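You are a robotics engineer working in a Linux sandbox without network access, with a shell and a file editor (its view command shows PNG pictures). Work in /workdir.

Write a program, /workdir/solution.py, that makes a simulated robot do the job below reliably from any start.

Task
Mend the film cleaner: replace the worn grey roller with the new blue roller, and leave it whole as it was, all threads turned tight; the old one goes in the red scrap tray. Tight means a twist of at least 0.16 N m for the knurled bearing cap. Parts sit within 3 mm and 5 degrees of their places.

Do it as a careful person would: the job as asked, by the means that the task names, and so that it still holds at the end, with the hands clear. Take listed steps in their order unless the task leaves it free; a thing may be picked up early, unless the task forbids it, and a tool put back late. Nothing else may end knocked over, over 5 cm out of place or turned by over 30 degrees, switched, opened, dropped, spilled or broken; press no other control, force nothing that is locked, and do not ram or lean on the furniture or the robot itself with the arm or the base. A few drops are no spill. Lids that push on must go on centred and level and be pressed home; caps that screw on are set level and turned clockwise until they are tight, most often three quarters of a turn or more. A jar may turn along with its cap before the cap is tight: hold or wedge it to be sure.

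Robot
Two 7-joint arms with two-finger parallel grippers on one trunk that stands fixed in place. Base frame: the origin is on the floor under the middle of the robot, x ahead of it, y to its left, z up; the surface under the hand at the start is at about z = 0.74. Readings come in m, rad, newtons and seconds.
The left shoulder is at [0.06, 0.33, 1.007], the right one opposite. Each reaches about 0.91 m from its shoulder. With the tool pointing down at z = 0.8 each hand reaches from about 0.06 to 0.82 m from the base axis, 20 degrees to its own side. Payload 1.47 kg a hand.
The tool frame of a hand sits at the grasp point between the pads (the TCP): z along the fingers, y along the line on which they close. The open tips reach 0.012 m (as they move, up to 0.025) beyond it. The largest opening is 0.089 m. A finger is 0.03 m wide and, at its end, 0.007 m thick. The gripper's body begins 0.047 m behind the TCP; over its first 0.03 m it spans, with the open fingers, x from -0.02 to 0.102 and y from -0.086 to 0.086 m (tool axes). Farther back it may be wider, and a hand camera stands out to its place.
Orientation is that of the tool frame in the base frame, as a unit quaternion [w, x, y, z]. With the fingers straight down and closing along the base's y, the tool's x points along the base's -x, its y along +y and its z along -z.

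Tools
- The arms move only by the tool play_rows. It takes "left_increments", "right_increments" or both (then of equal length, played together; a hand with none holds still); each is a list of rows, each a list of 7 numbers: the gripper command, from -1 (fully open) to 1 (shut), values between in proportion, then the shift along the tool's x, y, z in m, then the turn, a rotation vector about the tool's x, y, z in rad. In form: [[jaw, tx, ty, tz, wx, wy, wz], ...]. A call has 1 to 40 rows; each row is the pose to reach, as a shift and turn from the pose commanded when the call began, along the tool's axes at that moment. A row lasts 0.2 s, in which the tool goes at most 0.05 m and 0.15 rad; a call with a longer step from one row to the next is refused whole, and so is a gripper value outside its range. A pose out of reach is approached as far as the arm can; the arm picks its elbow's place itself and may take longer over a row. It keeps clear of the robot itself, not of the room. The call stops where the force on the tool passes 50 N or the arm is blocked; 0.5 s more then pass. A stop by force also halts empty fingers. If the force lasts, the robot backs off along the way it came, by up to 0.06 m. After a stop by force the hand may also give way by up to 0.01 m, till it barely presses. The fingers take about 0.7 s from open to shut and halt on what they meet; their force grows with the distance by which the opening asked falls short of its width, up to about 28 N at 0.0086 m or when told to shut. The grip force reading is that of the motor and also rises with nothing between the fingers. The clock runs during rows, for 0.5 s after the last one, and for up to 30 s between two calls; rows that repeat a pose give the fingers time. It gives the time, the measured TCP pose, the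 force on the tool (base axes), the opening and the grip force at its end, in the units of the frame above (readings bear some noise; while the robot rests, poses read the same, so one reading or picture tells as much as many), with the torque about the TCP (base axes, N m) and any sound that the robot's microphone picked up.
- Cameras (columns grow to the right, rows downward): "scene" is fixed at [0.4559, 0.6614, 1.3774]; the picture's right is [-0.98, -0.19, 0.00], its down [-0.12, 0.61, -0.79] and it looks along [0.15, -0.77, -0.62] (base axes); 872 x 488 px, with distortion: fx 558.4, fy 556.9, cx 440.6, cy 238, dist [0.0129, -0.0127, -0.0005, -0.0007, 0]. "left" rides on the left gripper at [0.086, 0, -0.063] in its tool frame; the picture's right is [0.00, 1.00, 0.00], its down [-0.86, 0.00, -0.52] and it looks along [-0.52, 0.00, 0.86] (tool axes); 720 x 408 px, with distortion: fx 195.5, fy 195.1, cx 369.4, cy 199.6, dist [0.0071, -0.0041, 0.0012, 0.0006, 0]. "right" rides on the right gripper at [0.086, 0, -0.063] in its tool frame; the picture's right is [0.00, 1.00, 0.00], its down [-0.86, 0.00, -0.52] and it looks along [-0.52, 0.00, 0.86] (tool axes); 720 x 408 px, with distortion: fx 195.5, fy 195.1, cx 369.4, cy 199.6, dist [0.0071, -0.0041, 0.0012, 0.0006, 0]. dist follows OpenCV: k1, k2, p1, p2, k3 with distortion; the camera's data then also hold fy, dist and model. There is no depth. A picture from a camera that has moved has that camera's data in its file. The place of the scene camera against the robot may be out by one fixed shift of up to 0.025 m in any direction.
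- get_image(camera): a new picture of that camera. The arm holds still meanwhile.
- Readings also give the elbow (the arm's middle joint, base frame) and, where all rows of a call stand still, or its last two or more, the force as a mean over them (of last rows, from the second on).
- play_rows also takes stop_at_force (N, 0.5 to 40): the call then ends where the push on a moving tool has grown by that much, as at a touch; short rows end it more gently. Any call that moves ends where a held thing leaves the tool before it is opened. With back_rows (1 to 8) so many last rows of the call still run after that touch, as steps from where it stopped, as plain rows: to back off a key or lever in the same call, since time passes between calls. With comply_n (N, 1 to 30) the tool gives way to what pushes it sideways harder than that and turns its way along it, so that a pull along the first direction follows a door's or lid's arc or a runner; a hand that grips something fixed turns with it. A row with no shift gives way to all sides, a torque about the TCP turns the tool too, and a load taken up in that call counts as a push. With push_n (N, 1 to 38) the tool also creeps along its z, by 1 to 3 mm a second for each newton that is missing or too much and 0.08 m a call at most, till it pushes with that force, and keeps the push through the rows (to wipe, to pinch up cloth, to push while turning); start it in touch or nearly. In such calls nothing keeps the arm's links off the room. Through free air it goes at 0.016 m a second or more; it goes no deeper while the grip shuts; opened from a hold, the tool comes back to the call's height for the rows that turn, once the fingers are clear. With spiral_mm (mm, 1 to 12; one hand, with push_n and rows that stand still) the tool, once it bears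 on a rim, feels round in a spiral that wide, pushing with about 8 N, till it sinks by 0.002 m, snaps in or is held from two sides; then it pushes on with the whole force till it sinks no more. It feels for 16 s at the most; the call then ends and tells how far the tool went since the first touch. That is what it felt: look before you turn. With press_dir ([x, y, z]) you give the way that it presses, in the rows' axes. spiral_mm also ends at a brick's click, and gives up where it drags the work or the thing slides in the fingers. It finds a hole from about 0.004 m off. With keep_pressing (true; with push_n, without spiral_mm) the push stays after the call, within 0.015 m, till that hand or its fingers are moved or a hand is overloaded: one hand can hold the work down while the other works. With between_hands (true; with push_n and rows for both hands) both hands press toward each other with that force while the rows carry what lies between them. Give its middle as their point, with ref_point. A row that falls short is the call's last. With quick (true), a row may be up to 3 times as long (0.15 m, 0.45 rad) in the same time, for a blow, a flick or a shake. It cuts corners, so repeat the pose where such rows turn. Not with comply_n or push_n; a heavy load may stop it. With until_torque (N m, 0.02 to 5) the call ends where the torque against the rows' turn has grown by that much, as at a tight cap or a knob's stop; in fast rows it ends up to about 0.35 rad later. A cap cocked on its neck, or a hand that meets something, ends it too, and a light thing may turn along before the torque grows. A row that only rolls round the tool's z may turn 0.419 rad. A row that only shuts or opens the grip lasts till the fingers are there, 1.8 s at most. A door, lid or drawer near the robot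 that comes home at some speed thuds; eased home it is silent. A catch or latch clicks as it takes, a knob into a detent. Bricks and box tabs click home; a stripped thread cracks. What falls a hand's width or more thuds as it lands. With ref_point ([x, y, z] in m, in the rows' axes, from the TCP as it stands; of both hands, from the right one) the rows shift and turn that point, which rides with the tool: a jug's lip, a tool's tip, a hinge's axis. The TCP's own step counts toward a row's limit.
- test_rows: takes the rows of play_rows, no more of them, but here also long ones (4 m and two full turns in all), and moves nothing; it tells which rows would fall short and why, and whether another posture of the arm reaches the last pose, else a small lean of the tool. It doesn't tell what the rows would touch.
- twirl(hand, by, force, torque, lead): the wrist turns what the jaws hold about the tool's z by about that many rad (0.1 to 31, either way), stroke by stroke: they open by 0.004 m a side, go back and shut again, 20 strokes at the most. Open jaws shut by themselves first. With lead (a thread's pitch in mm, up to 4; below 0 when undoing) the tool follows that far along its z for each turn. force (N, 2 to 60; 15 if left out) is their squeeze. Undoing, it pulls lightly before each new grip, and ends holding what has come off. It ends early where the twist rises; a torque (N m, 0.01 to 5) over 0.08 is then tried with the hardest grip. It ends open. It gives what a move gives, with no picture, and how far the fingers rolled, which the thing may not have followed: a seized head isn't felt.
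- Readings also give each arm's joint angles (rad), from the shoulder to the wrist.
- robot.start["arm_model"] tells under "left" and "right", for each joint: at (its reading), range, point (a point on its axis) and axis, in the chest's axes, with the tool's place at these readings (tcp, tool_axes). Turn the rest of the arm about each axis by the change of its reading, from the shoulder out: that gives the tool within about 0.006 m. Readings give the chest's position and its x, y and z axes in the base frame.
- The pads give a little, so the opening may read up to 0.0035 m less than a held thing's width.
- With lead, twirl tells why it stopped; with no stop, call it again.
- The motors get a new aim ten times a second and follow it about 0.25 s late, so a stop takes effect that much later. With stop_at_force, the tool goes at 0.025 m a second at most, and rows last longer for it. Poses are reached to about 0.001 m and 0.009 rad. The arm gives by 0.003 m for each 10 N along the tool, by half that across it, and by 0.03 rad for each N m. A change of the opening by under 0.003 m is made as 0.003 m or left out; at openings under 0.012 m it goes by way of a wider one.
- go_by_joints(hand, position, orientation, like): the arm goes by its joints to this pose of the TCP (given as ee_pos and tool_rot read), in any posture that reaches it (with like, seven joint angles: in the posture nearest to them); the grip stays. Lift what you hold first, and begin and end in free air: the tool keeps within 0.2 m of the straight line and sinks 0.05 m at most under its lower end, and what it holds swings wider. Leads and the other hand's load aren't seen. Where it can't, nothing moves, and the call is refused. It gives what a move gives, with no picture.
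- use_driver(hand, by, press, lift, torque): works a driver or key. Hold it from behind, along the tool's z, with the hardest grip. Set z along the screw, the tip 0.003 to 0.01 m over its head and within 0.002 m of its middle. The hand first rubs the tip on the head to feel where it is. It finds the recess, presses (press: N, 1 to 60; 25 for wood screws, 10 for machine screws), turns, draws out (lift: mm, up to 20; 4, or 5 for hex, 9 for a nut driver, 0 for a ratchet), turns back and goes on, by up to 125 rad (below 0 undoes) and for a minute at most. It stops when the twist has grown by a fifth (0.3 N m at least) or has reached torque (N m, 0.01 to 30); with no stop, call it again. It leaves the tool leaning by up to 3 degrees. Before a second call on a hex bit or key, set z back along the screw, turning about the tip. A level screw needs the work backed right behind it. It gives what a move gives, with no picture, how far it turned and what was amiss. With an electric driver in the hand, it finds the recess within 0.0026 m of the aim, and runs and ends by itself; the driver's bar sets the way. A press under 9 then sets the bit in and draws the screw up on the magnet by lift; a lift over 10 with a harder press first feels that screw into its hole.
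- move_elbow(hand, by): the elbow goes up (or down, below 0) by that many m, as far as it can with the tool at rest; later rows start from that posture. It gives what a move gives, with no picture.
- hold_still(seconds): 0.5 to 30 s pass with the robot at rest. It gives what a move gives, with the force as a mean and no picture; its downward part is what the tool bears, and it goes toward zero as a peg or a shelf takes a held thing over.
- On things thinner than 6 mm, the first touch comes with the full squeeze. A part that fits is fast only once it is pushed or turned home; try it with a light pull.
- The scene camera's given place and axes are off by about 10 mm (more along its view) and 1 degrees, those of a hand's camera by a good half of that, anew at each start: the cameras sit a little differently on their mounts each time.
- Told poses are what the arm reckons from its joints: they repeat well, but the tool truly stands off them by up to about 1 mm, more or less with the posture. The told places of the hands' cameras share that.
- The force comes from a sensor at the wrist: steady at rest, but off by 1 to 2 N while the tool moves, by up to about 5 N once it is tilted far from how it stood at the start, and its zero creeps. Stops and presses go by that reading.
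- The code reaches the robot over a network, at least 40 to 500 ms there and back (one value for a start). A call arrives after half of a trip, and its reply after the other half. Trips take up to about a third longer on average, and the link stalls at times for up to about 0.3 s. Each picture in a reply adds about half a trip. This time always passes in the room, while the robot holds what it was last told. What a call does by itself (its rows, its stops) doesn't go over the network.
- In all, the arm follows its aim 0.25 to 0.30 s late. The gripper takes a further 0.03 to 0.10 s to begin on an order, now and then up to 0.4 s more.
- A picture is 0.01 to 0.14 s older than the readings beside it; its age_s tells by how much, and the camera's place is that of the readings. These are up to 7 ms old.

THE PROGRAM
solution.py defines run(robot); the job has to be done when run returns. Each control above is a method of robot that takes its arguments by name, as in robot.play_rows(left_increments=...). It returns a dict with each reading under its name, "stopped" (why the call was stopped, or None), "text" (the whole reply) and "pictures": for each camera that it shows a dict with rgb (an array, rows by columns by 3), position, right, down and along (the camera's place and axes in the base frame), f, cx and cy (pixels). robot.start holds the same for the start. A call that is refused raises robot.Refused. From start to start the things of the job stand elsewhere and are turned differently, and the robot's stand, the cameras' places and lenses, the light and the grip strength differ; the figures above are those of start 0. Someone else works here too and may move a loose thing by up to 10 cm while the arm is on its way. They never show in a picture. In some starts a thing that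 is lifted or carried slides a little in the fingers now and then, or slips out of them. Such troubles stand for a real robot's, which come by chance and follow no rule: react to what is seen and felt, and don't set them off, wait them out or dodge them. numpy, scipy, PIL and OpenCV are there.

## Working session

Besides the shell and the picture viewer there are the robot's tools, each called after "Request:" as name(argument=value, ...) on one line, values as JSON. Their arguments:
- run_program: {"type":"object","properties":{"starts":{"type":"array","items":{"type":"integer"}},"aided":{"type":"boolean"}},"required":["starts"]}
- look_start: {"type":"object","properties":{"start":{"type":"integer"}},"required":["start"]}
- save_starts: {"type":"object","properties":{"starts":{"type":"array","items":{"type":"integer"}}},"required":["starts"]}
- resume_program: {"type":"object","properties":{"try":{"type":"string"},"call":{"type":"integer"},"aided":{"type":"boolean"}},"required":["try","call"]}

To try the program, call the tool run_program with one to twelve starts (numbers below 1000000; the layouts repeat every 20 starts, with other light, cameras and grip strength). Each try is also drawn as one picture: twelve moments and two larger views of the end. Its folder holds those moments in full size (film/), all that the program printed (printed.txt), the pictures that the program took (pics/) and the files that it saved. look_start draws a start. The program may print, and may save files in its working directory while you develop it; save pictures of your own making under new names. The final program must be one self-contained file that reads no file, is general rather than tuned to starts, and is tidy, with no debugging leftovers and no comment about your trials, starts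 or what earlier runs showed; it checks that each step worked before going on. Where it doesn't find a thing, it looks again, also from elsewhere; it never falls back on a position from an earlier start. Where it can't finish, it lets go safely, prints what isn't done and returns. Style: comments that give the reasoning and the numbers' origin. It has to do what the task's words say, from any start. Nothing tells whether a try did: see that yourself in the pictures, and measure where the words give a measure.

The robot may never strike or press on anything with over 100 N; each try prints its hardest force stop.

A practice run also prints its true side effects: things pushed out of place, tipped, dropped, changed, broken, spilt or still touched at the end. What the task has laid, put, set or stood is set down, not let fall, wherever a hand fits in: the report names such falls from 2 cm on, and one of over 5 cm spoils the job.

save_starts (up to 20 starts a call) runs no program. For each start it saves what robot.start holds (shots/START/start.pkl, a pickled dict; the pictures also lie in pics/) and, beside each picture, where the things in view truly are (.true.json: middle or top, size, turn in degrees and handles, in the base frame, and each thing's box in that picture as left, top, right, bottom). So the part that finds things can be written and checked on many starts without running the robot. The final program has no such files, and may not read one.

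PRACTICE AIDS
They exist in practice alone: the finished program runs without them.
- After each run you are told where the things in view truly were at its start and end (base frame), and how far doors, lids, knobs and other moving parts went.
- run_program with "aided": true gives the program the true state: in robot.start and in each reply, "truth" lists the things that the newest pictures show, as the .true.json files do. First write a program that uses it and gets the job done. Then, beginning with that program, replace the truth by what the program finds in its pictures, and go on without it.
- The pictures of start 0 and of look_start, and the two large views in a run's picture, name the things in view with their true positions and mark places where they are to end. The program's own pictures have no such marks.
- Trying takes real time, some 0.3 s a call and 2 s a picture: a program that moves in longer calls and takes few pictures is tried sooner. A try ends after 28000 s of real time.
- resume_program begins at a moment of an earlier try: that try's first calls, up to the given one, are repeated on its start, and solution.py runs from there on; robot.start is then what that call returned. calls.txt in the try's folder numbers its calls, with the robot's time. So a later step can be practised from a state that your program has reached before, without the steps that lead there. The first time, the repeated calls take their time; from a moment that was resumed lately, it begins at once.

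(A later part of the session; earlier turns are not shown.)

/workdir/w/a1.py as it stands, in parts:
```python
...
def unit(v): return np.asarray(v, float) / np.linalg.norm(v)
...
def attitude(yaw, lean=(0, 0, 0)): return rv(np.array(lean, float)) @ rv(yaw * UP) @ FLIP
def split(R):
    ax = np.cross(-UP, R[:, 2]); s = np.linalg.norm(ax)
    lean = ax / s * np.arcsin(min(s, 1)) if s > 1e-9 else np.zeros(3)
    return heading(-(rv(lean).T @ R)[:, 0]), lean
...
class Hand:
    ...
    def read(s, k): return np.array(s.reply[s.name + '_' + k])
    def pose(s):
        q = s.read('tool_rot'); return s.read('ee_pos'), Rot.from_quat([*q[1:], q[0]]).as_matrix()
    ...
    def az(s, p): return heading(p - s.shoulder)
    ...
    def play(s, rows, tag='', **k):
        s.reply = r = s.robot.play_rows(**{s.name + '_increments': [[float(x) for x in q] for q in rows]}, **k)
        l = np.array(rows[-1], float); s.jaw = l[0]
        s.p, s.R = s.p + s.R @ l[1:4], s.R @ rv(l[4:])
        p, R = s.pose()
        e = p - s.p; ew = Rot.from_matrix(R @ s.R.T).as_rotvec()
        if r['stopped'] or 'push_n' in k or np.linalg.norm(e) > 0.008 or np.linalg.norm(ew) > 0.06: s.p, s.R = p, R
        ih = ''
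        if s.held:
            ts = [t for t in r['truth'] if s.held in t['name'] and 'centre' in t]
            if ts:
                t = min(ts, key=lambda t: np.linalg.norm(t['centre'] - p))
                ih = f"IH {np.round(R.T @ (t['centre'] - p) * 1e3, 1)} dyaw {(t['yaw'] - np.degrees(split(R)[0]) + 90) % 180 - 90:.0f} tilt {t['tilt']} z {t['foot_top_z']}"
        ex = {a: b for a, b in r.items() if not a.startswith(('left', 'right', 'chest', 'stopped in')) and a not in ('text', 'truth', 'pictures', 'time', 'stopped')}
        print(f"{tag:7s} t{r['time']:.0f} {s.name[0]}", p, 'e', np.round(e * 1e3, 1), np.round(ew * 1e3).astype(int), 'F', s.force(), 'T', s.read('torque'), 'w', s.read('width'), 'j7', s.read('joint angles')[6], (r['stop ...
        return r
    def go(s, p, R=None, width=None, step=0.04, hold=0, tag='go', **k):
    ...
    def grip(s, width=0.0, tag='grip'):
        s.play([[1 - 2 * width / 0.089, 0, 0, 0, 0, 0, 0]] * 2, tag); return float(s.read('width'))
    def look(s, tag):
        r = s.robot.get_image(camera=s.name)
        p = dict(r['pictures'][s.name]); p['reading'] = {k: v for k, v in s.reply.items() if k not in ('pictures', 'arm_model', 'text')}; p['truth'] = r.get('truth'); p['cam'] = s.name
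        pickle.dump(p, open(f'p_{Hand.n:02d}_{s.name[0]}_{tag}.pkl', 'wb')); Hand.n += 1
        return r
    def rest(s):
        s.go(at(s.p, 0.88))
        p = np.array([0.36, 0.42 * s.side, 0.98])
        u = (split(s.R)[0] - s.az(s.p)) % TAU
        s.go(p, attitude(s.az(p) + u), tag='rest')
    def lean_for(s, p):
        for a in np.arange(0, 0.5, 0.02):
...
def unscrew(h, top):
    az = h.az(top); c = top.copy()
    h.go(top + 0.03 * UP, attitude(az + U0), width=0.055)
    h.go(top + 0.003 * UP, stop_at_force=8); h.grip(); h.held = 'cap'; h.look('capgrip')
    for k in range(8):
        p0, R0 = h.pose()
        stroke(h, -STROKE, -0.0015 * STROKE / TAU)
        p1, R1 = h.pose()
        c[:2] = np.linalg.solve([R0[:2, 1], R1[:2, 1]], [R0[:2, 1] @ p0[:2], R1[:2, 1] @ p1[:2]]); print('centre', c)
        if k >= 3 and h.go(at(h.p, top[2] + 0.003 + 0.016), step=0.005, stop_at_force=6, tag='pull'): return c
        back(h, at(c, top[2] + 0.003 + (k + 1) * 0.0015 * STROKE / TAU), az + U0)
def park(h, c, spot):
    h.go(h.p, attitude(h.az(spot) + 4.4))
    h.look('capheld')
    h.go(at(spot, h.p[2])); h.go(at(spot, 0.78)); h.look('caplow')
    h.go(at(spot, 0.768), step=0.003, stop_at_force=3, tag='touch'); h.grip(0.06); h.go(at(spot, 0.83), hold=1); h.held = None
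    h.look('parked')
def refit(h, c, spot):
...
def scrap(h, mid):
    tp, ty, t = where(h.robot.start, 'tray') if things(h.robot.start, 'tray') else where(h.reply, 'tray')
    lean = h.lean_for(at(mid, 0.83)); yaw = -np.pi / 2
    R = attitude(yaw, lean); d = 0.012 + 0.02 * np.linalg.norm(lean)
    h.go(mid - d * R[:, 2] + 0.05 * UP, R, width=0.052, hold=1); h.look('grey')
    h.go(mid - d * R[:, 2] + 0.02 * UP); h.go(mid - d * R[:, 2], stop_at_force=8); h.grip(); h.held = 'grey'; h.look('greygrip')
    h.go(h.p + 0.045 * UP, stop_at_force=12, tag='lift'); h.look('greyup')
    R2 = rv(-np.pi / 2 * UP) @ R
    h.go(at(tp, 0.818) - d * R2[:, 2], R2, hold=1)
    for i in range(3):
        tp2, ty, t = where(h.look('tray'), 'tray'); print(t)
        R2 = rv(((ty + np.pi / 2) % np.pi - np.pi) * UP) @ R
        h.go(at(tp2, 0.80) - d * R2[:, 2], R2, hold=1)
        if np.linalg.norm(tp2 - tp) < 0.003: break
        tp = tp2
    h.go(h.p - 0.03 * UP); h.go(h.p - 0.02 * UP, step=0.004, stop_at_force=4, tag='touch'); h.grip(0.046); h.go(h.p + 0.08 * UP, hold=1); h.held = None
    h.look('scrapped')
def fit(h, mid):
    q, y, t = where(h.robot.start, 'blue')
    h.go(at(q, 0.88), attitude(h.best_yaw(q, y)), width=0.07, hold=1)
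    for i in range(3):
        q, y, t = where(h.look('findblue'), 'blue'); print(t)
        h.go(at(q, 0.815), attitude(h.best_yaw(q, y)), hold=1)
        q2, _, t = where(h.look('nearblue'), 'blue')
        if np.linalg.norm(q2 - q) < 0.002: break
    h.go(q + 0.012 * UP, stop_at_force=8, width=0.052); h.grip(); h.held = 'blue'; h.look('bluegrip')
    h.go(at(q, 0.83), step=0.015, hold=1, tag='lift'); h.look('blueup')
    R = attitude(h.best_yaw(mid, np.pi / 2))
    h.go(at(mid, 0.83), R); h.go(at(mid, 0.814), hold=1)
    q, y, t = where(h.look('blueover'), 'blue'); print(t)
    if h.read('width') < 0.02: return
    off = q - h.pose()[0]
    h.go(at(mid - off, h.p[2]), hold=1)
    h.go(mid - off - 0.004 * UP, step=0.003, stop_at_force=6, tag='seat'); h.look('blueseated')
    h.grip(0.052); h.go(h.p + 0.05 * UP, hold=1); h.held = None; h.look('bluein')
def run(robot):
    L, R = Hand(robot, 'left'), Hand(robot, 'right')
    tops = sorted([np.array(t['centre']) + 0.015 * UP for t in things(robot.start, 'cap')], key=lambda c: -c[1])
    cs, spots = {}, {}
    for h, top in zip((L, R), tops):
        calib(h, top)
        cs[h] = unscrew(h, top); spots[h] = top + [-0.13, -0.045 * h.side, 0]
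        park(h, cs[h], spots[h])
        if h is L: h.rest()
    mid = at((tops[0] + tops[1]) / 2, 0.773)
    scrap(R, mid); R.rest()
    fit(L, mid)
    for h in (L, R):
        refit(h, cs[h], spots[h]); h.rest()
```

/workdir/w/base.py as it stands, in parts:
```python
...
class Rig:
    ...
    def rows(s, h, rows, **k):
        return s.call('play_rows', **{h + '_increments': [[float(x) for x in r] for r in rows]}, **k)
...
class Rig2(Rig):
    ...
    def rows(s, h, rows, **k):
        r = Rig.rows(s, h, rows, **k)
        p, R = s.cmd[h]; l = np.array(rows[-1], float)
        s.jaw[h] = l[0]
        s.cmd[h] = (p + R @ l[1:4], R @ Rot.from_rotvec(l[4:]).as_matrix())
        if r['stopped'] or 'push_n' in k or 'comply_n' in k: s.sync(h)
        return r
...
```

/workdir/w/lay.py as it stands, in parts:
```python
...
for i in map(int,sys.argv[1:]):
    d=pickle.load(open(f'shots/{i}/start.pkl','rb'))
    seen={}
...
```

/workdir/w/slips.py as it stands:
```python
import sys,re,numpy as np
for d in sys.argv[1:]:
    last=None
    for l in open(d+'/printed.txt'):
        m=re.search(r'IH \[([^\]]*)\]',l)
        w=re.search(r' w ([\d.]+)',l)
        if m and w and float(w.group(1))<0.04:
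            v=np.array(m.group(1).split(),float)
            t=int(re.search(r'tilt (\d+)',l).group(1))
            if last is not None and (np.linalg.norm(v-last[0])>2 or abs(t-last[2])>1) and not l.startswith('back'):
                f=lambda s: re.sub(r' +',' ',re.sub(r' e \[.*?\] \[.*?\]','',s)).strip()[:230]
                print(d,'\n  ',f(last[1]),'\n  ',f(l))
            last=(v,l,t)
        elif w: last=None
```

View /workdir/w/m.png

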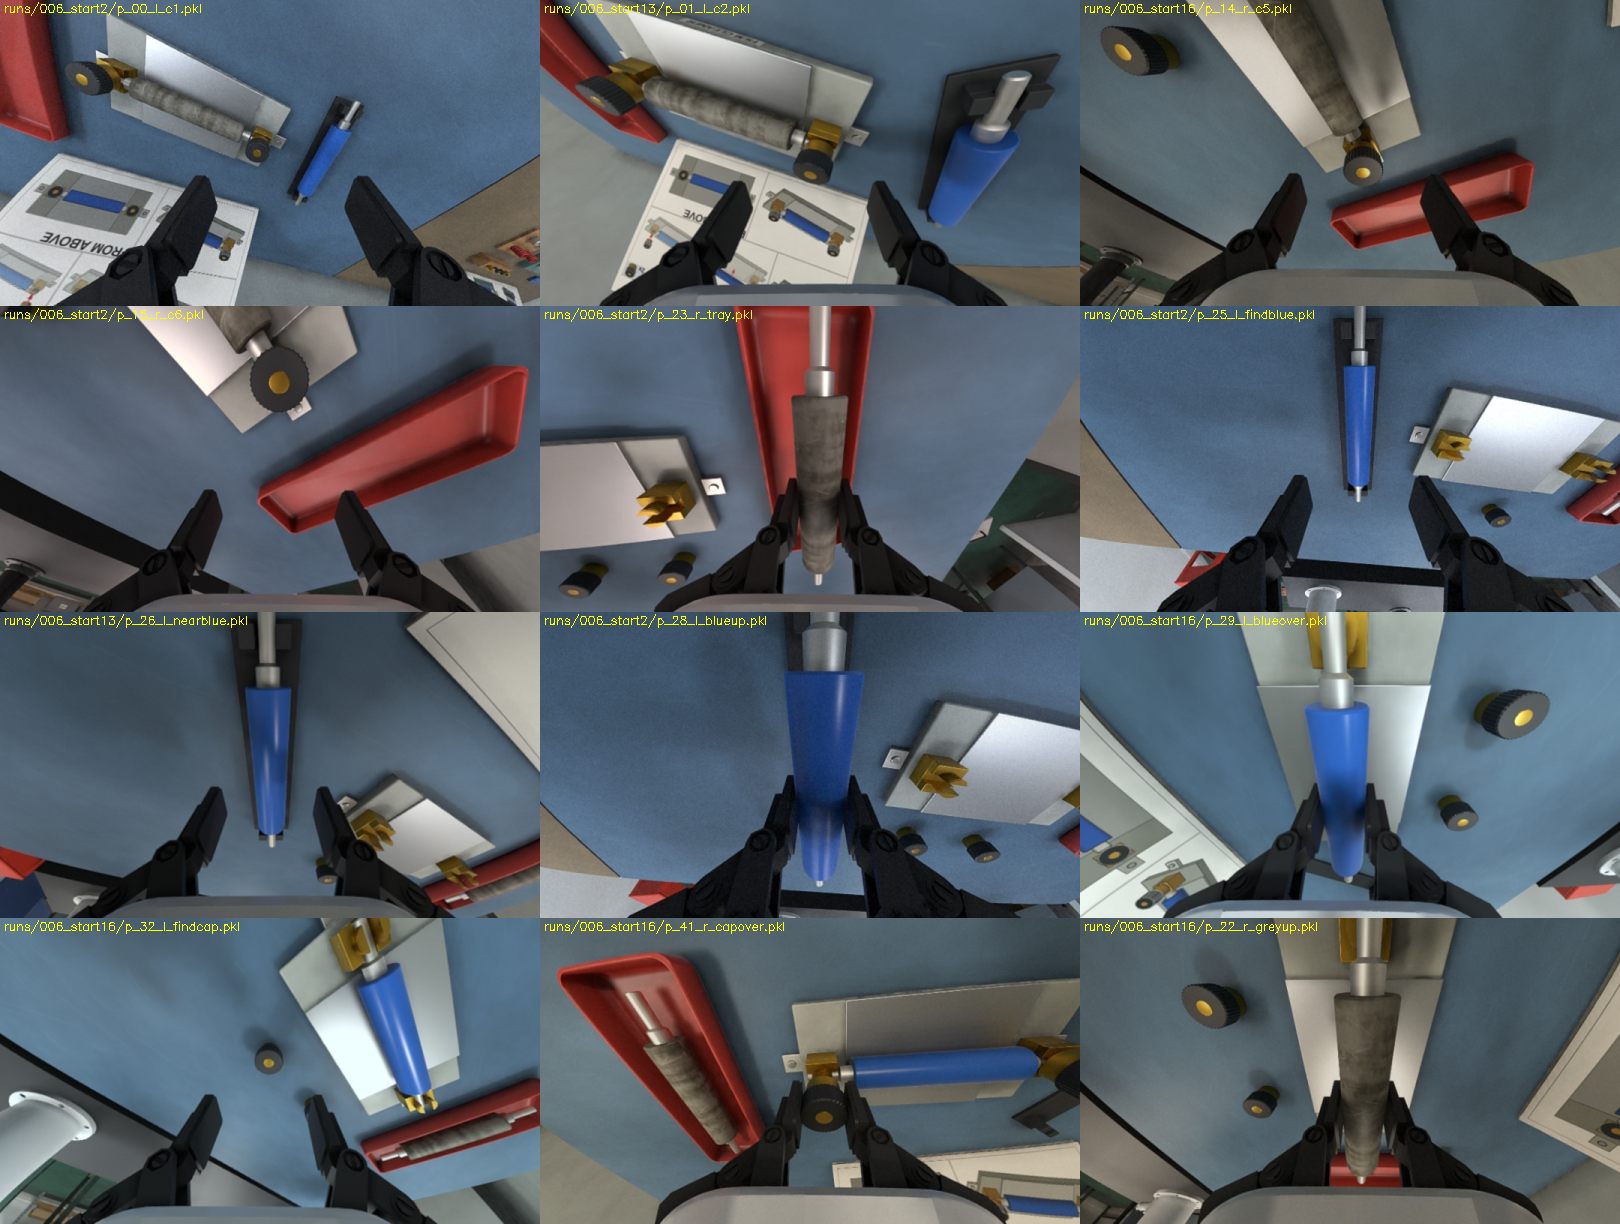

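```bash
cd /workdir; grep -B7 "^seat    t287" runs/006_start2/printed.txt | sed 's/  */ /g' | cut -c1-200 | head -5; python3 - <<'E'
import pickle
for i in range(20):
    d=pickle.load(open(f'shots/{i}/start.pkl','rb'))
    print(i,d['left_joint angles'][:3],d['left_joint angles'][6],d['right_joint angles'][:3],d['right_joint angles'][6], end=' || ' if i%2==0 else '\n')
s=open('w/a1.py').read()
s=s.replace("p = np.array([0.36, 0.42 * s.side, 0.98])","p = np.array([0.55, 0.5 * s.side, 0.9])")
s=s.replace("        s.go(p, attitude(s.az(p) + u), tag='rest')\n","""        s.go(p, attitude(s.az(p) + u), tag='rest'); s.elbow()
    def elbow(s):
        print('joints', s.read('joint angles'), s.reply['time'])
        if abs(s.read('joint angles')[2]) > 0.5:
            try:
                s.reply = s.robot.move_elbow(hand=s.name, by=0.15)
                print('elbow ', s.read('joint angles'), s.reply['time'], np.round((s.pose()[0] - s.p) * 1e3, 1), s.reply['text'].split('\\n')[-1][:150])
            except s.robot.Refused as e: print('refused', e)
""")
s=s.replace("""        l = np.array(rows[-1], float); s.jaw = l[0]
""","""        l = np.array(rows[-1], float); s.jaw = l[0]; p0 = s.p
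""")
s=s.replace("""        if r['stopped'] or 'push_n'""","""        if r['stopped'] and "row's line" in r['stopped']:
            u = unit(s.p - p0); s.p = p0 + u * (u @ (p - p0))
        elif r['stopped'] or 'push_n'""")
s=s.replace("h.grip(); h.held = 'cap';","h.held = 'cap'; h.grip();").replace("h.grip(); h.held = 'grey';","h.held = 'grey'; h.grip();").replace("h.grip(); h.held = 'blue';","h.held = 'blue'; h.grip();")
s=s.replace("    h.look('parked')","    h.look('parked'); h.elbow()").replace("h.look('bluein')","h.look('bluein'); h.elbow()")
s=s.replace("def run(robot):\n","def run(robot):\n    try: run2(robot)\n    finally: print((' ' * 99 + '\\n') * 30)\ndef run2(robot):\n")
open('w/a1.py','w').write(s)
E
cp w/a1.py solution.py
```

```text
go t273 r [0.5499 0.0248 0.8081] e [-0.1 -0.2 3.1] [ 9 -1 -1] F [-0.3 -0.4 -0.3] T [ 0.06 -0.03 0. ] w 0.07 j7 -1.714 
go t276 r [0.5502 0.0248 0.7756] e [ 0.2 -0.2 2.6] [ 8 -3 -1] F [-0.2 -0.5 -0.1] T [ 0.07 -0.02 0. ] w 0.0552 j7 -1.738 
grip t277 r [0.5501 0.025 0.7764] e [0.1 0. 3.4] [10 -3 -1] F [-0.12 -0.58 0.04] T [0.1 0.01 0. ] w 0.0348 j7 -1.738 
go t280 r [0.5502 0.0257 0.8324] e [0.2 0.7 2.4] [10 -3 -1] F [-0.2 -0.7 -0.4] T [ 0.1 -0.02 0. ] w 0.0348 j7 -1.693 IH [-1.1 0.4 21.4] dyaw -34 tilt 0 z [0.796, 0.826] 
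go t283 r [ 0.6795 -0.0196 0.8299] e [-0.1 0.6 1.9] [ 7 -5 -1] F [-0.1 -0.4 -0.6] T [ 0.07 -0.01 -0.01] w 0.0348 j7 -2.702 IH [-0.5 -0.5 20.9] dyaw -34 tilt 1 z [0.793, 0.824] 
0 [1.201, -0.408, -0.688] -2.531 [1.433, -0.447, -0.878] -2.436 || 1 [0.688, -0.26, -0.25] -2.674 [1.121, -0.517, -0.442] -2.402
2 [0.642, -0.428, -0.284] -2.733 [1.471, -0.445, -0.866] -2.431 || 3 [1.36, -0.482, -1.023] -2.618 [1.735, -0.639, -1.211] -2.421
4 [0.632, -0.414, -0.262] -2.744 [1.454, -0.339, -0.89] -2.466 || 5 [0.661, -0.349, -0.257] -2.71 [0.819, -0.154, -0.311] -2.616
6 [1.466, -0.712, -0.801] -2.361 [0.529, -0.103, -0.014] -2.625 || 7 [0.663, -0.365, -0.281] -2.71 [1.026, -0.384, -0.351] -2.435
8 [1.07, -0.52, -0.408] -2.419 [1.047, -0.559, -0.396] -2.431 || 9 [0.696, -0.208, -0.019] -2.461 [1.367, -0.597, -0.77] -2.433
10 [1.037, -0.18, -0.508] -2.587 [1.429, -0.461, -0.894] -2.431 || 11 [0.682, -0.267, -0.251] -2.679 [1.047, -0.389, -0.37] -2.426
12 [-0.555, -0.325, 0.421] 2.951 [0.487, 0.037, 0.122] -2.529 || 13 [0.691, -0.257, -0.248] -2.672 [1.293, -0.723, -0.733] -2.429
14 [0.686, -0.265, -0.241] -2.677 [1.388, -0.567, -0.785] -2.431 || 15 [1.358, -0.801, -0.726] -2.388 [0.457, -0.075, 0.073] -2.609
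16 [-0.78, -0.143, 0.524] 2.862 [0.41, 0.068, 0.225] -2.499 || 17 [1.136, -0.36, -0.733] -2.674 [1.433, -0.449, -0.895] -2.433
18 [1.054, -0.529, -0.569] -2.587 [0.637, -0.152, 0.068] -2.438 || 19 [0.696, -0.208, -0.232] -2.656 [1.374, -0.616, -0.81] -2.412
```

Request:
run_program(starts=[1,3,4,5,6,9,10,11,12,14,18,19], aided=true)

```text
start 1: the program ran to its end; ended at 334 s after 184 calls; force stops 0; side effects: none; picture: runs/007_start1/film.png
truly, at the start (base frame, m): new blue roller middle [0.618, 0.289, 0.764], turned 25.0 degrees; knurled bearing cap middle [0.58, 0.14, 0.794], turned -90.0 degrees; knurled bearing cap middle [0.58, -0.07, 0.794], turned -90.0 degrees; worn grey roller middle [0.58, 0.035, 0.773], turned -90.0 degrees; red scrap tray top [0.61, -0.22, 0.744], turned 180.0 degrees; roller rest middle [0.618, 0.29, 0.753], turned 25.0 degrees; red scrap tray middle [0.61, -0.22, 0.754], turned 180.0 degrees
truly, at the end (base frame, m): new blue roller middle [0.58, 0.036, 0.773], turned -90.0 degrees; knurled bearing cap middle [0.58, 0.14, 0.794], turned -47.0 degrees; knurled bearing cap middle [0.58, -0.07, 0.794], turned 50.0 degrees; worn grey roller middle [0.608, -0.219, 0.76], turned -180.0 degrees; red scrap tray top [0.611, -0.22, 0.744], turned 180.0 degrees; roller rest middle [0.618, 0.29, 0.753], turned 25.0 degrees; red scrap tray middle [0.611, -0.22, 0.754], turned 180.0 degrees

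start 3: the program ran to its end; ended at 351 s after 177 calls; force stops 0; side effects: none; picture: runs/007_start3/film.png
truly, at the start (base frame, m): new blue roller middle [0.612, 0.27, 0.764], turned -24.0 degrees; knurled bearing cap middle [0.68, 0.14, 0.794], turned -90.0 degrees; knurled bearing cap middle [0.68, -0.07, 0.794], turned -90.0 degrees; worn grey roller middle [0.68, 0.035, 0.773], turned -90.0 degrees; red scrap tray top [0.71, -0.22, 0.744], turned 180.0 degrees; roller rest middle [0.613, 0.271, 0.753], turned -24.0 degrees; red scrap tray middle [0.71, -0.22, 0.754], turned 180.0 degrees
truly, at the end (base frame, m): new blue roller middle [0.813, 0.038, 0.756], turned -96.0 degrees; knurled bearing cap middle [0.68, 0.14, 0.794], turned -48.0 degrees; knurled bearing cap middle [0.68, -0.07, 0.794], turned -41.0 degrees; worn grey roller middle [0.68, 0.035, 0.773], turned -90.0 degrees; red scrap tray top [0.71, -0.212, 0.744], turned 179.0 degrees; roller rest middle [0.613, 0.271, 0.753], turned -24.0 degrees; red scrap tray middle [0.71, -0.212, 0.754], turned 179.0 degrees

start 4: the program ran to its end; ended at 336 s after 182 calls; force stops 0; side effects: none; picture: runs/007_start4/film.png
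truly, at the start (base frame, m): new blue roller middle [0.591, 0.295, 0.764], turned 12.0 degrees; knurled bearing cap middle [0.68, 0.14, 0.794], turned -90.0 degrees; knurled bearing cap middle [0.68, -0.07, 0.794], turned -90.0 degrees; worn grey roller middle [0.68, 0.035, 0.773], turned -90.0 degrees; red scrap tray top [0.71, -0.22, 0.744], turned 180.0 degrees; red scrap tray middle [0.71, -0.22, 0.754], turned 180.0 degrees; roller rest middle [0.59, 0.296, 0.753], turned 12.0 degrees
truly, at the end (base frame, m): new blue roller middle [0.68, 0.036, 0.773], turned -90.0 degrees; knurled bearing cap middle [0.68, 0.14, 0.794], turned -48.0 degrees; knurled bearing cap middle [0.68, -0.07, 0.794], turned -48.0 degrees; worn grey roller middle [0.709, -0.219, 0.76], turned 180.0 degrees; red scrap tray top [0.71, -0.22, 0.744], turned 180.0 degrees; roller rest middle [0.591, 0.295, 0.753], turned 12.0 degrees; red scrap tray middle [0.71, -0.22, 0.754], turned 180.0 degrees

start 5: the program ran to its end; ended at 355 s after 177 calls; force stops 0; side effects: none; picture: runs/007_start5/film.png
truly, at the start (base frame, m): new blue roller middle [0.49, 0.27, 0.764], turned -1.0 degrees; knurled bearing cap middle [0.58, 0.14, 0.794], turned -90.0 degrees; knurled bearing cap middle [0.58, -0.07, 0.794], turned -90.0 degrees; worn grey roller middle [0.58, 0.035, 0.773], turned -90.0 degrees; red scrap tray top [0.61, -0.22, 0.744], turned 180.0 degrees; red scrap tray middle [0.61, -0.22, 0.754], turned 180.0 degrees; roller rest middle [0.49, 0.271, 0.753], turned -1.0 degrees
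truly, at the end (base frame, m): new blue roller middle [0.58, 0.035, 0.773], turned -90.0 degrees; knurled bearing cap middle [0.58, 0.14, 0.794], turned -46.0 degrees; knurled bearing cap middle [0.58, -0.07, 0.794], turned -47.0 degrees; worn grey roller middle [0.611, -0.219, 0.76], turned 180.0 degrees; red scrap tray top [0.61, -0.22, 0.744], turned 180.0 degrees; roller rest middle [0.49, 0.272, 0.753], turned -1.0 degrees; red scrap tray middle [0.61, -0.22, 0.754], turned 180.0 degrees

start 6: the program ran to its end; ended at 344 s after 178 calls; force stops 0; side effects: none; picture: runs/007_start6/film.png
truly, at the start (base frame, m): new blue roller middle [0.541, 0.387, 0.764], turned -8.0 degrees; knurled bearing cap middle [0.63, 0.24, 0.794], turned -90.0 degrees; knurled bearing cap middle [0.63, 0.03, 0.794], turned -90.0 degrees; worn grey roller middle [0.63, 0.135, 0.773], turned -90.0 degrees; red scrap tray top [0.66, -0.12, 0.744], turned 180.0 degrees; red scrap tray middle [0.66, -0.12, 0.754], turned 180.0 degrees; roller rest middle [0.541, 0.389, 0.753], turned -8.0 degrees
truly, at the end (base frame, m): new blue roller middle [0.63, 0.135, 0.773], turned -90.0 degrees; knurled bearing cap middle [0.63, 0.24, 0.794], turned -43.0 degrees; knurled bearing cap middle [0.63, 0.03, 0.794], turned -49.0 degrees; worn grey roller middle [0.66, -0.118, 0.76], turned 180.0 degrees; red scrap tray top [0.66, -0.12, 0.744], turned 180.0 degrees; roller rest middle [0.541, 0.389, 0.753], turned -8.0 degrees; red scrap tray middle [0.66, -0.12, 0.754], turned 180.0 degrees; leaflet middle [0.881, 0.214, 0.873], turned -106.0 degrees

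start 9: the program ran to its end; ended at 307 s after 177 calls; force stops 0; side effects: none; picture: runs/007_start9/film.png
truly, at the start (base frame, m): new blue roller middle [0.555, 0.146, 0.764], turned -1.0 degrees; knurled bearing cap middle [0.58, 0.04, 0.794], turned -90.0 degrees; knurled bearing cap middle [0.58, -0.17, 0.794], turned -90.0 degrees; worn grey roller middle [0.58, -0.065, 0.773], turned -90.0 degrees; red scrap tray top [0.61, -0.32, 0.744], turned 180.0 degrees; roller rest middle [0.555, 0.147, 0.753], turned -1.0 degrees; red scrap tray middle [0.61, -0.32, 0.754], turned 180.0 degrees
truly, at the end (base frame, m): new blue roller middle [0.79, -0.064, 0.756], turned -90.0 degrees; knurled bearing cap middle [0.58, 0.04, 0.794], turned -52.0 degrees; worn grey roller middle [0.58, -0.065, 0.773], turned -90.0 degrees; red scrap tray top [0.612, -0.329, 0.744], turned 177.0 degrees; red scrap tray middle [0.612, -0.329, 0.754], turned 177.0 degrees; roller rest middle [0.555, 0.147, 0.753], turned -1.0 degrees

start 10: the program ran to its end; ended at 288 s after 179 calls; force stops 0; side effects: none; picture: runs/007_start10/film.png
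truly, at the start (base frame, m): new blue roller middle [0.506, 0.213, 0.764], turned 18.0 degrees; knurled bearing cap middle [0.58, 0.09, 0.794], turned -90.0 degrees; knurled bearing cap middle [0.58, -0.12, 0.794], turned -90.0 degrees; worn grey roller middle [0.58, -0.015, 0.773], turned -90.0 degrees; red scrap tray top [0.61, -0.27, 0.744], turned 180.0 degrees; roller rest middle [0.506, 0.215, 0.753], turned 18.0 degrees; red scrap tray middle [0.61, -0.27, 0.754], turned 180.0 degrees; leaflet middle [0.777, 0.031, 0.873], turned -92.0 degrees
truly, at the end (base frame, m): new blue roller middle [0.58, -0.014, 0.773], turned -90.0 degrees; knurled bearing cap middle [0.58, 0.09, 0.794], turned -104.0 degrees; knurled bearing cap middle [0.58, -0.12, 0.794], turned -47.0 degrees; worn grey roller middle [0.611, -0.269, 0.76], turned 180.0 degrees; red scrap tray top [0.61, -0.27, 0.744], turned 180.0 degrees; red scrap tray middle [0.61, -0.27, 0.754], turned 180.0 degrees; roller rest middle [0.506, 0.215, 0.753], turned 18.0 degrees

start 11: the program ran to its end; ended at 289 s after 176 calls; force stops 0; side effects: none; picture: runs/007_start11/film.png
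truly, at the start (base frame, m): new blue roller middle [0.643, 0.278, 0.764], turned -32.0 degrees; knurled bearing cap middle [0.58, 0.14, 0.794], turned -90.0 degrees; knurled bearing cap middle [0.58, -0.07, 0.794], turned -90.0 degrees; worn grey roller middle [0.58, 0.035, 0.773], turned -90.0 degrees; red scrap tray top [0.61, -0.22, 0.744], turned 180.0 degrees; roller rest middle [0.643, 0.279, 0.753], turned -32.0 degrees; red scrap tray middle [0.61, -0.22, 0.754], turned 180.0 degrees
truly, at the end (base frame, m): new blue roller middle [0.58, 0.034, 0.773], turned -90.0 degrees; knurled bearing cap middle [0.58, 0.14, 0.794], turned -46.0 degrees; knurled bearing cap middle [0.58, -0.07, 0.794], turned -49.0 degrees; worn grey roller middle [0.61, -0.221, 0.76], turned 180.0 degrees; roller rest middle [0.643, 0.279, 0.753], turned -32.0 degrees; red scrap tray middle [0.61, -0.22, 0.754], turned 180.0 degrees

start 12: the program ran to its end; ended at 302 s after 172 calls; force stops 0; side effects: none; picture: runs/007_start12/film.png
truly, at the start (base frame, m): new blue roller middle [0.514, 0.394, 0.764], turned -7.0 degrees; knurled bearing cap middle [0.63, 0.24, 0.794], turned -90.0 degrees; knurled bearing cap middle [0.63, 0.03, 0.794], turned -90.0 degrees; worn grey roller middle [0.63, 0.135, 0.773], turned -90.0 degrees; red scrap tray top [0.66, -0.12, 0.744], turned 180.0 degrees; roller rest middle [0.514, 0.396, 0.753], turned -7.0 degrees; red scrap tray middle [0.66, -0.12, 0.754], turned 180.0 degrees
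truly, at the end (base frame, m): new blue roller middle [0.513, 0.393, 0.764], turned -7.0 degrees; knurled bearing cap middle [0.63, 0.24, 0.794], turned -42.0 degrees; worn grey roller middle [0.659, -0.118, 0.76], turned -180.0 degrees; red scrap tray top [0.66, -0.12, 0.744], turned 180.0 degrees; roller rest middle [0.513, 0.394, 0.753], turned -7.0 degrees; red scrap tray middle [0.66, -0.12, 0.754], turned 180.0 degrees; leaflet middle [0.864, 0.197, 0.873], turned -104.0 degrees

start 14: the program ran to its end; ended at 287 s after 178 calls; force stops 0; side effects: none; picture: runs/007_start14/film.png
truly, at the start (base frame, m): new blue roller middle [0.485, 0.228, 0.764], turned -3.0 degrees; knurled bearing cap middle [0.58, 0.09, 0.794], turned -90.0 degrees; knurled bearing cap middle [0.58, -0.12, 0.794], turned -90.0 degrees; worn grey roller middle [0.58, -0.015, 0.773], turned -90.0 degrees; red scrap tray top [0.61, -0.27, 0.744], turned 180.0 degrees; roller rest middle [0.485, 0.229, 0.753], turned -3.0 degrees; red scrap tray middle [0.61, -0.27, 0.754], turned 180.0 degrees; leaflet middle [0.801, 0.097, 0.873], turned -74.0 degrees
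truly, at the end (base frame, m): new blue roller middle [0.58, -0.015, 0.773], turned -90.0 degrees; knurled bearing cap middle [0.58, 0.09, 0.794], turned -51.0 degrees; knurled bearing cap middle [0.58, -0.12, 0.794], turned -47.0 degrees; worn grey roller middle [0.61, -0.27, 0.76], turned -180.0 degrees; red scrap tray middle [0.611, -0.27, 0.754], turned 180.0 degrees; roller rest middle [0.484, 0.23, 0.753], turned -3.0 degrees

start 18: the program ran to its end; ended at 318 s after 178 calls; force stops 0; side effects: none; picture: runs/007_start18/film.png
truly, at the start (base frame, m): new blue roller middle [0.485, 0.358, 0.764], turned 30.0 degrees; knurled bearing cap middle [0.58, 0.24, 0.794], turned -90.0 degrees; knurled bearing cap middle [0.58, 0.03, 0.794], turned -90.0 degrees; worn grey roller middle [0.58, 0.135, 0.773], turned -90.0 degrees; red scrap tray top [0.61, -0.12, 0.744], turned 180.0 degrees; roller rest middle [0.484, 0.359, 0.753], turned 30.0 degrees; red scrap tray middle [0.61, -0.12, 0.754], turned 180.0 degrees
truly, at the end (base frame, m): new blue roller middle [0.58, 0.134, 0.773], turned -90.0 degrees; knurled bearing cap middle [0.58, 0.24, 0.794], turned -47.0 degrees; knurled bearing cap middle [0.58, 0.03, 0.794], turned -50.0 degrees; worn grey roller middle [0.609, -0.119, 0.76], turned -180.0 degrees; red scrap tray top [0.61, -0.12, 0.744], turned 180.0 degrees; roller rest middle [0.485, 0.358, 0.753], turned 30.0 degrees; leaflet middle [0.808, 0.194, 0.873], turned -83.0 degrees; red scrap tray middle [0.61, -0.12, 0.754], turned 180.0 degrees

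start 19: the program ran to its end; ended at 296 s after 178 calls; force stops 0; side effects: none; picture: runs/007_start19/film.png
truly, at the start (base frame, m): new blue roller middle [0.521, 0.209, 0.764], turned 20.0 degrees; knurled bearing cap middle [0.58, 0.09, 0.794], turned -90.0 degrees; knurled bearing cap middle [0.58, -0.12, 0.794], turned -90.0 degrees; worn grey roller middle [0.58, -0.015, 0.773], turned -90.0 degrees; red scrap tray top [0.61, -0.27, 0.744], turned 180.0 degrees; roller rest middle [0.52, 0.21, 0.753], turned 20.0 degrees; red scrap tray middle [0.61, -0.27, 0.754], turned 180.0 degrees; leaflet middle [0.786, 0.114, 0.873], turned -92.0 degrees
truly, at the end (base frame, m): new blue roller middle [0.58, -0.016, 0.773], turned -90.0 degrees; knurled bearing cap middle [0.58, 0.09, 0.794], turned -47.0 degrees; knurled bearing cap middle [0.58, -0.12, 0.794], turned -49.0 degrees; worn grey roller middle [0.612, -0.27, 0.76], turned 180.0 degrees; red scrap tray middle [0.61, -0.27, 0.754], turned 180.0 degrees; roller rest middle [0.521, 0.21, 0.753], turned 20.0 degrees
```

```bash
cd /workdir; python3 w/slips.py runs/007_*
```

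```text
runs/007_start1 
   lift t140 r [0.5792 0.0345 0.8294] F [-0.1 0. -3.1] T [ 0. -0.02 0. ] w 0.0315 j7 -1.19 IH [ 0.5 -1.2 12.4] dyaw 0 tilt 4 z [0.8, 0.834] 
   go t143 r [ 0.6098 -0.22 0.8302] F [-0.2 0. -2.9] T [ 0. -0.03 0. ] w 0.0315 j7 -0.211 IH [-1.7 -1. 16.2] dyaw -0 tilt 6 z [0.796, 0.833]
runs/007_start1 
   back t306 r [ 0.5807 -0.0708 0.8133] F [-0.29 -0.17 0.09] T [-0.01 -0.04 0. ] w 0.0338 j7 -2.449 IH [ 1. 0.5 17.3] dyaw 17 tilt 0 z [0.781, 0.811] 
   stroke t310 r [ 0.5809 -0.0712 0.8122] F [-0.54 0.4 2.79] T [-0.04 -0.03 0. ] w 0.0338 j7 2.019 IH [-0.7 1.3 18.2] dyaw 17 tilt 0 z [0.779, 0.809]
runs/007_start1 
   back t315 r [ 0.5809 -0.0709 0.8121] F [-0.27 0. 0.38] T [-0.02 -0.03 0.03] w 0.035 j7 -2.44 IH [ 1.3 0.6 18.1] dyaw -84 tilt 0 z [0.779, 0.809] 
   stroke t318 r [ 0.5814 -0.0713 0.8112] F [0.6 0.4 0.3] T [-0.06 -0.16 -0.12] w 0.0334 j7 0.771 stopped in row 11 (right hand): the torque grew by the amount asked; the commanded pose is IH [-1.9 -0.2 17.2] dyaw -74 tilt 0 z [0.779
runs/007_start11 
   lift t129 r [0.5798 0.0347 0.8294] F [ 0.1 0.4 -3. ] T [-0.06 0.01 -0.01] w 0.0317 j7 -1.103 IH [ 0.3 0.2 11.4] dyaw 0 tilt 7 z [0.8, 0.836] 
   go t132 r [ 0.6097 -0.2205 0.8302] F [ 0.1 0.3 -2.8] T [-0.04 0.03 -0.01] w 0.0317 j7 -0.106 IH [ 1.3 0.5 16.2] dyaw -0 tilt 7 z [0.796, 0.833]
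runs/007_start11 
   grip t175 l [0.4496 0.0949 0.7727] F [-0.17 0.28 0.21] T [-0.03 -0.02 0.01] w 0.0335 j7 1.108 IH [ 0.3 0.2 17.7] dyaw 15 tilt 0 z [0.74, 0.77] 
   go t176 l [0.4495 0.0948 0.8298] F [ 0. 0.2 -0.1] T [-0.03 -0.02 0.01] w 0.0335 j7 1.183 IH [ 1.1 -0.6 20.8] dyaw 15 tilt 0 z [0.794, 0.825]
runs/007_start12 
   grip t168 l [0.5138 0.3934 0.7772] F [0.51 0.13 0.11] T [ 0.04 -0.12 0.06] w 0.0316 j7 -0.365 IH [-0.7 0.5 13.2] dyaw 0 tilt 14 z [0.744, 0.783] 
   lift t170 l [0.5138 0.3934 0.831 ] F [0.3 0. 0.6] T [-0.01 0.05 -0.01] w 0.0 j7 -0.319 stopped in row 5 (left hand): the held thing left the tool; the commanded pose is now the IH [-0.9 0.4 67. ] dyaw 0 tilt 38 z [0.741, 0.786]
runs/007_start12 
   lift t170 l [0.5138 0.3934 0.831 ] F [0.3 0. 0.6] T [-0.01 0.05 -0.01] w 0.0 j7 -0.319 stopped in row 5 (left hand): the held thing left the tool; the commanded pose is now the IH [-0.9 0.4 67. ] dyaw 0 tilt 38 z [0.741, 0.786] 
   go t173 l [0.6312 0.135 0.8297] F [ 0.8 -0.3 0.2] T [ 0.03 0.1 -0.01] w 0.0 j7 -1.197 IH [-258.6 116.5 66.6] dyaw 83 tilt 38 z [0.741, 0.786]
runs/007_start12 
   go t173 l [0.6312 0.135 0.8297] F [ 0.8 -0.3 0.2] T [ 0.03 0.1 -0.01] w 0.0 j7 -1.197 IH [-258.6 116.5 66.6] dyaw 83 tilt 38 z [0.741, 0.786] 
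   go t174 l [0.6306 0.1353 0.8137] F [0.8 0.2 0.2] T [-0.04 0.12 0. ] w 0.0 j7 -1.203 IH [-257.4 118.2 50. ] dyaw 83 tilt 38 z [0.741, 0.786]
runs/007_start14 
   back t269 r [ 0.579 -0.1191 0.8138] F [-0.32 -0.21 0.22] T [-0.06 0.02 0.01] w 0.0348 j7 -2.503 IH [-1.3 -0.5 18.8] dyaw 28 tilt 0 z [0.78, 0.81] 
   stroke t272 r [ 0.5804 -0.1191 0.8127] F [-0.2 3.4 -0.1] T [-0.12 0.08 -0.16] w 0.0348 j7 1.107 stopped in row 12 (right hand): the torque grew by the amount asked; the commanded pose is IH [ 0.6 0.8 18.7] dyaw 36 tilt 0 z [0.779,
runs/007_start3 
   grip t156 r [0.6531 0.0208 0.8321] F [-0.09 0.26 -0.03] T [-0.06 -0.03 -0.01] w 0.0 j7 -0.613 IH [11. 24.2 60.9] dyaw -3 tilt 4 z [0.756, 0.79] 
   lift t158 r [0.6535 0.0191 0.8449] F [-0.4 0.2 -0.1] T [-0.04 -0.05 -0.01] w 0.0 j7 -0.607 IH [12.4 22.9 73.8] dyaw -3 tilt 4 z [0.756, 0.79]
runs/007_start3 
   lift t158 r [0.6535 0.0191 0.8449] F [-0.4 0.2 -0.1] T [-0.04 -0.05 -0.01] w 0.0 j7 -0.607 IH [12.4 22.9 73.8] dyaw -3 tilt 4 z [0.756, 0.79] 
   go t162 r [ 0.7097 -0.2195 0.8313] F [-0.2 0.6 0.1] T [-0.09 -0.02 -0.02] w 0.0 j7 0.719 IH [ -30.6 -258. 39.7] dyaw 90 tilt 4 z [0.756, 0.79]
runs/007_start3 
   go t162 r [ 0.7097 -0.2195 0.8313] F [-0.2 0.6 0.1] T [-0.09 -0.02 -0.02] w 0.0 j7 0.719 IH [ -30.6 -258. 39.7] dyaw 90 tilt 4 z [0.756, 0.79] 
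   go t164 r [ 0.7099 -0.2186 0.8132] F [ 0.1 0.1 -0.1] T [-0.02 0.01 -0.01] w 0.0 j7 0.724 IH [ -29.6 -255.9 21.7] dyaw 90 tilt 4 z [0.756, 0.79]
runs/007_start3 
   go t164 r [ 0.7099 -0.2186 0.8132] F [ 0.1 0.1 -0.1] T [-0.02 0.01 -0.01] w 0.0 j7 0.724 IH [ -29.6 -255.9 21.7] dyaw 90 tilt 4 z [0.756, 0.79] 
   go t165 r [ 0.7096 -0.2187 0.7834] F [0. 0.2 0.1] T [-0.04 0. -0.02] w 0.0 j7 0.735 IH [ -28.1 -254. -8. ] dyaw 90 tilt 4 z [0.756, 0.79]
runs/007_start3 
   go t165 r [ 0.7096 -0.2187 0.7834] F [0. 0.2 0.1] T [-0.04 0. -0.02] w 0.0 j7 0.735 IH [ -28.1 -254. -8. ] dyaw 90 tilt 4 z [0.756, 0.79] 
   touch t167 r [ 0.7101 -0.2187 0.768 ] F [0.1 0.5 0.4] T [-0.06 0.01 0. ] w 0.0 j7 0.738 stopped in row 6 (right hand): the force on the tool changed by as much as was asked; the IH [ -28. -252.9 -23.4] dyaw 90 tilt 4 z [0.756, 0.7
runs/007_start3 
   lift t192 l [0.6122 0.271 0.8304] F [-0.1 0.3 -2.5] T [-0.05 -0.03 -0.01] w 0.0316 j7 -0.401 IH [ 1.2 0.6 12.4] dyaw -0 tilt 15 z [0.798, 0.838] 
   go t195 l [0.6807 0.0359 0.8314] F [ 0.2 -0.2 -2.4] T [ 0.01 0.01 -0.02] w 0.0316 j7 -1.103 IH [ 0.8 -0.3 13.4] dyaw -0 tilt 17 z [0.798, 0.839]
runs/007_start5 
   back t263 l [0.5796 0.1386 0.8129] F [0.08 0.1 0.16] T [-0.04 -0.01 -0.01] w 0.0339 j7 2.115 IH [ 1. 1.1 17.9] dyaw 72 tilt 0 z [0.78, 0.81] 
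   stroke t267 l [0.5793 0.1388 0.8117] F [0.6 0.7 0.1] T [-0.03 0.13 -0.16] w 0.0336 j7 -1.47 stopped in row 11 (left hand): the torque grew by the amount asked; the commanded pose is IH [-1.3 -0.5 17.7] dyaw 75 tilt 0 z [0.779, 0.8
runs/007_start6 
   lift t188 l [0.54 0.3871 0.8301] F [ 0.1 -0.2 -3.1] T [ 0.03 0.03 -0.01] w 0.0315 j7 -0.044 IH [ 1. -0.1 12.1] dyaw -0 tilt 15 z [0.798, 0.838] 
   go t192 l [0.6291 0.1355 0.8298] F [-0.1 -0.2 -3. ] T [0.02 0.01 0. ] w 0.0315 j7 -0.853 IH [ 0.5 0.1 13.8] dyaw -0 tilt 19 z [0.795, 0.836]
runs/007_start9 
   grip t137 r [ 0.5802 -0.0648 0.7843] F [-0.15 0.08 0.23] T [ 0.24 -0.06 0.01] w 0.0316 j7 -1.478 IH [-0.2 -0.2 11.3] dyaw 0 tilt 4 z [0.756, 0.79] 
   lift t140 r [ 0.5807 -0.0654 0.8298] F [ 0.1 -0.2 -0.2] T [0.03 0.02 0. ] w 0.0 j7 -1.454 stopped in row 2 (right hand): the held thing left the tool; the commanded pose is now the IH [ 0.2 -0.7 56.8] dyaw 0 tilt 15 z [0.753, 0.79
runs/007_start9 
   lift t140 r [ 0.5807 -0.0654 0.8298] F [ 0.1 -0.2 -0.2] T [0.03 0.02 0. ] w 0.0 j7 -1.454 stopped in row 2 (right hand): the held thing left the tool; the commanded pose is now the IH [ 0.2 -0.7 56.8] dyaw 0 tilt 15 z [0.753, 0.79 
   go t144 r [ 0.6096 -0.3205 0.8302] F [0.5 0.2 0. ] T [-0.03 0.08 0. ] w 0.0 j7 -0.499 IH [ -29. -255.4 57.8] dyaw 90 tilt 15 z [0.753, 0.792]
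runs/007_start9 
   go t144 r [ 0.6096 -0.3205 0.8302] F [0.5 0.2 0. ] T [-0.03 0.08 0. ] w 0.0 j7 -0.499 IH [ -29. -255.4 57.8] dyaw 90 tilt 15 z [0.753, 0.792] 
   go t145 r [ 0.6099 -0.3202 0.8121] F [ 0.1 -0.2 -0.3] T [0.03 0.02 0. ] w 0.0 j7 -0.511 IH [ -28.8 -255.2 39.7] dyaw 90 tilt 15 z [0.753, 0.792]
runs/007_start9 
   go t145 r [ 0.6099 -0.3202 0.8121] F [ 0.1 -0.2 -0.3] T [0.03 0.02 0. ] w 0.0 j7 -0.511 IH [ -28.8 -255.2 39.7] dyaw 90 tilt 15 z [0.753, 0.792] 
   go t146 r [ 0.6099 -0.3203 0.783 ] F [ 0.8 -0.3 0. ] T [ 0.04 0.11 -0.01] w 0.0 j7 -0.532 IH [ -28.9 -255.4 10.6] dyaw 90 tilt 15 z [0.753, 0.792]
runs/007_start9 
   go t146 r [ 0.6099 -0.3203 0.783 ] F [ 0.8 -0.3 0. ] T [ 0.04 0.11 -0.01] w 0.0 j7 -0.532 IH [ -28.9 -255.4 10.6] dyaw 90 tilt 15 z [0.753, 0.792] 
   touch t148 r [ 0.6104 -0.3197 0.7686] F [ 0.3 -0.1 0.5] T [-0.01 0.04 -0.01] w 0.0 j7 -0.541 stopped in row 6 (right hand): the force on the tool changed by as much as was asked; the IH [ -29.4 -254.8 -3.8] dyaw 90 tilt 15 z [0.75
runs/007_start9 
   back t229 l [0.5804 0.0406 0.8131] F [-0.45 0.08 0.05] T [0.02 0.1 0.01] w 0.0341 j7 2.274 IH [-0.5 -0.6 18.1] dyaw 77 tilt 0 z [0.78, 0.81] 
   stroke t232 l [0.5807 0.0411 0.812 ] F [ 0.7 1.2 -0.2] T [ 0.05 0. -0.05] w 0.0341 j7 -1.325 stopped in row 12 (left hand): the torque grew by the amount asked; the commanded pose is IH [ 1.4 0.2 18. ] dyaw 76 tilt 0 z [0.779, 0.8
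```

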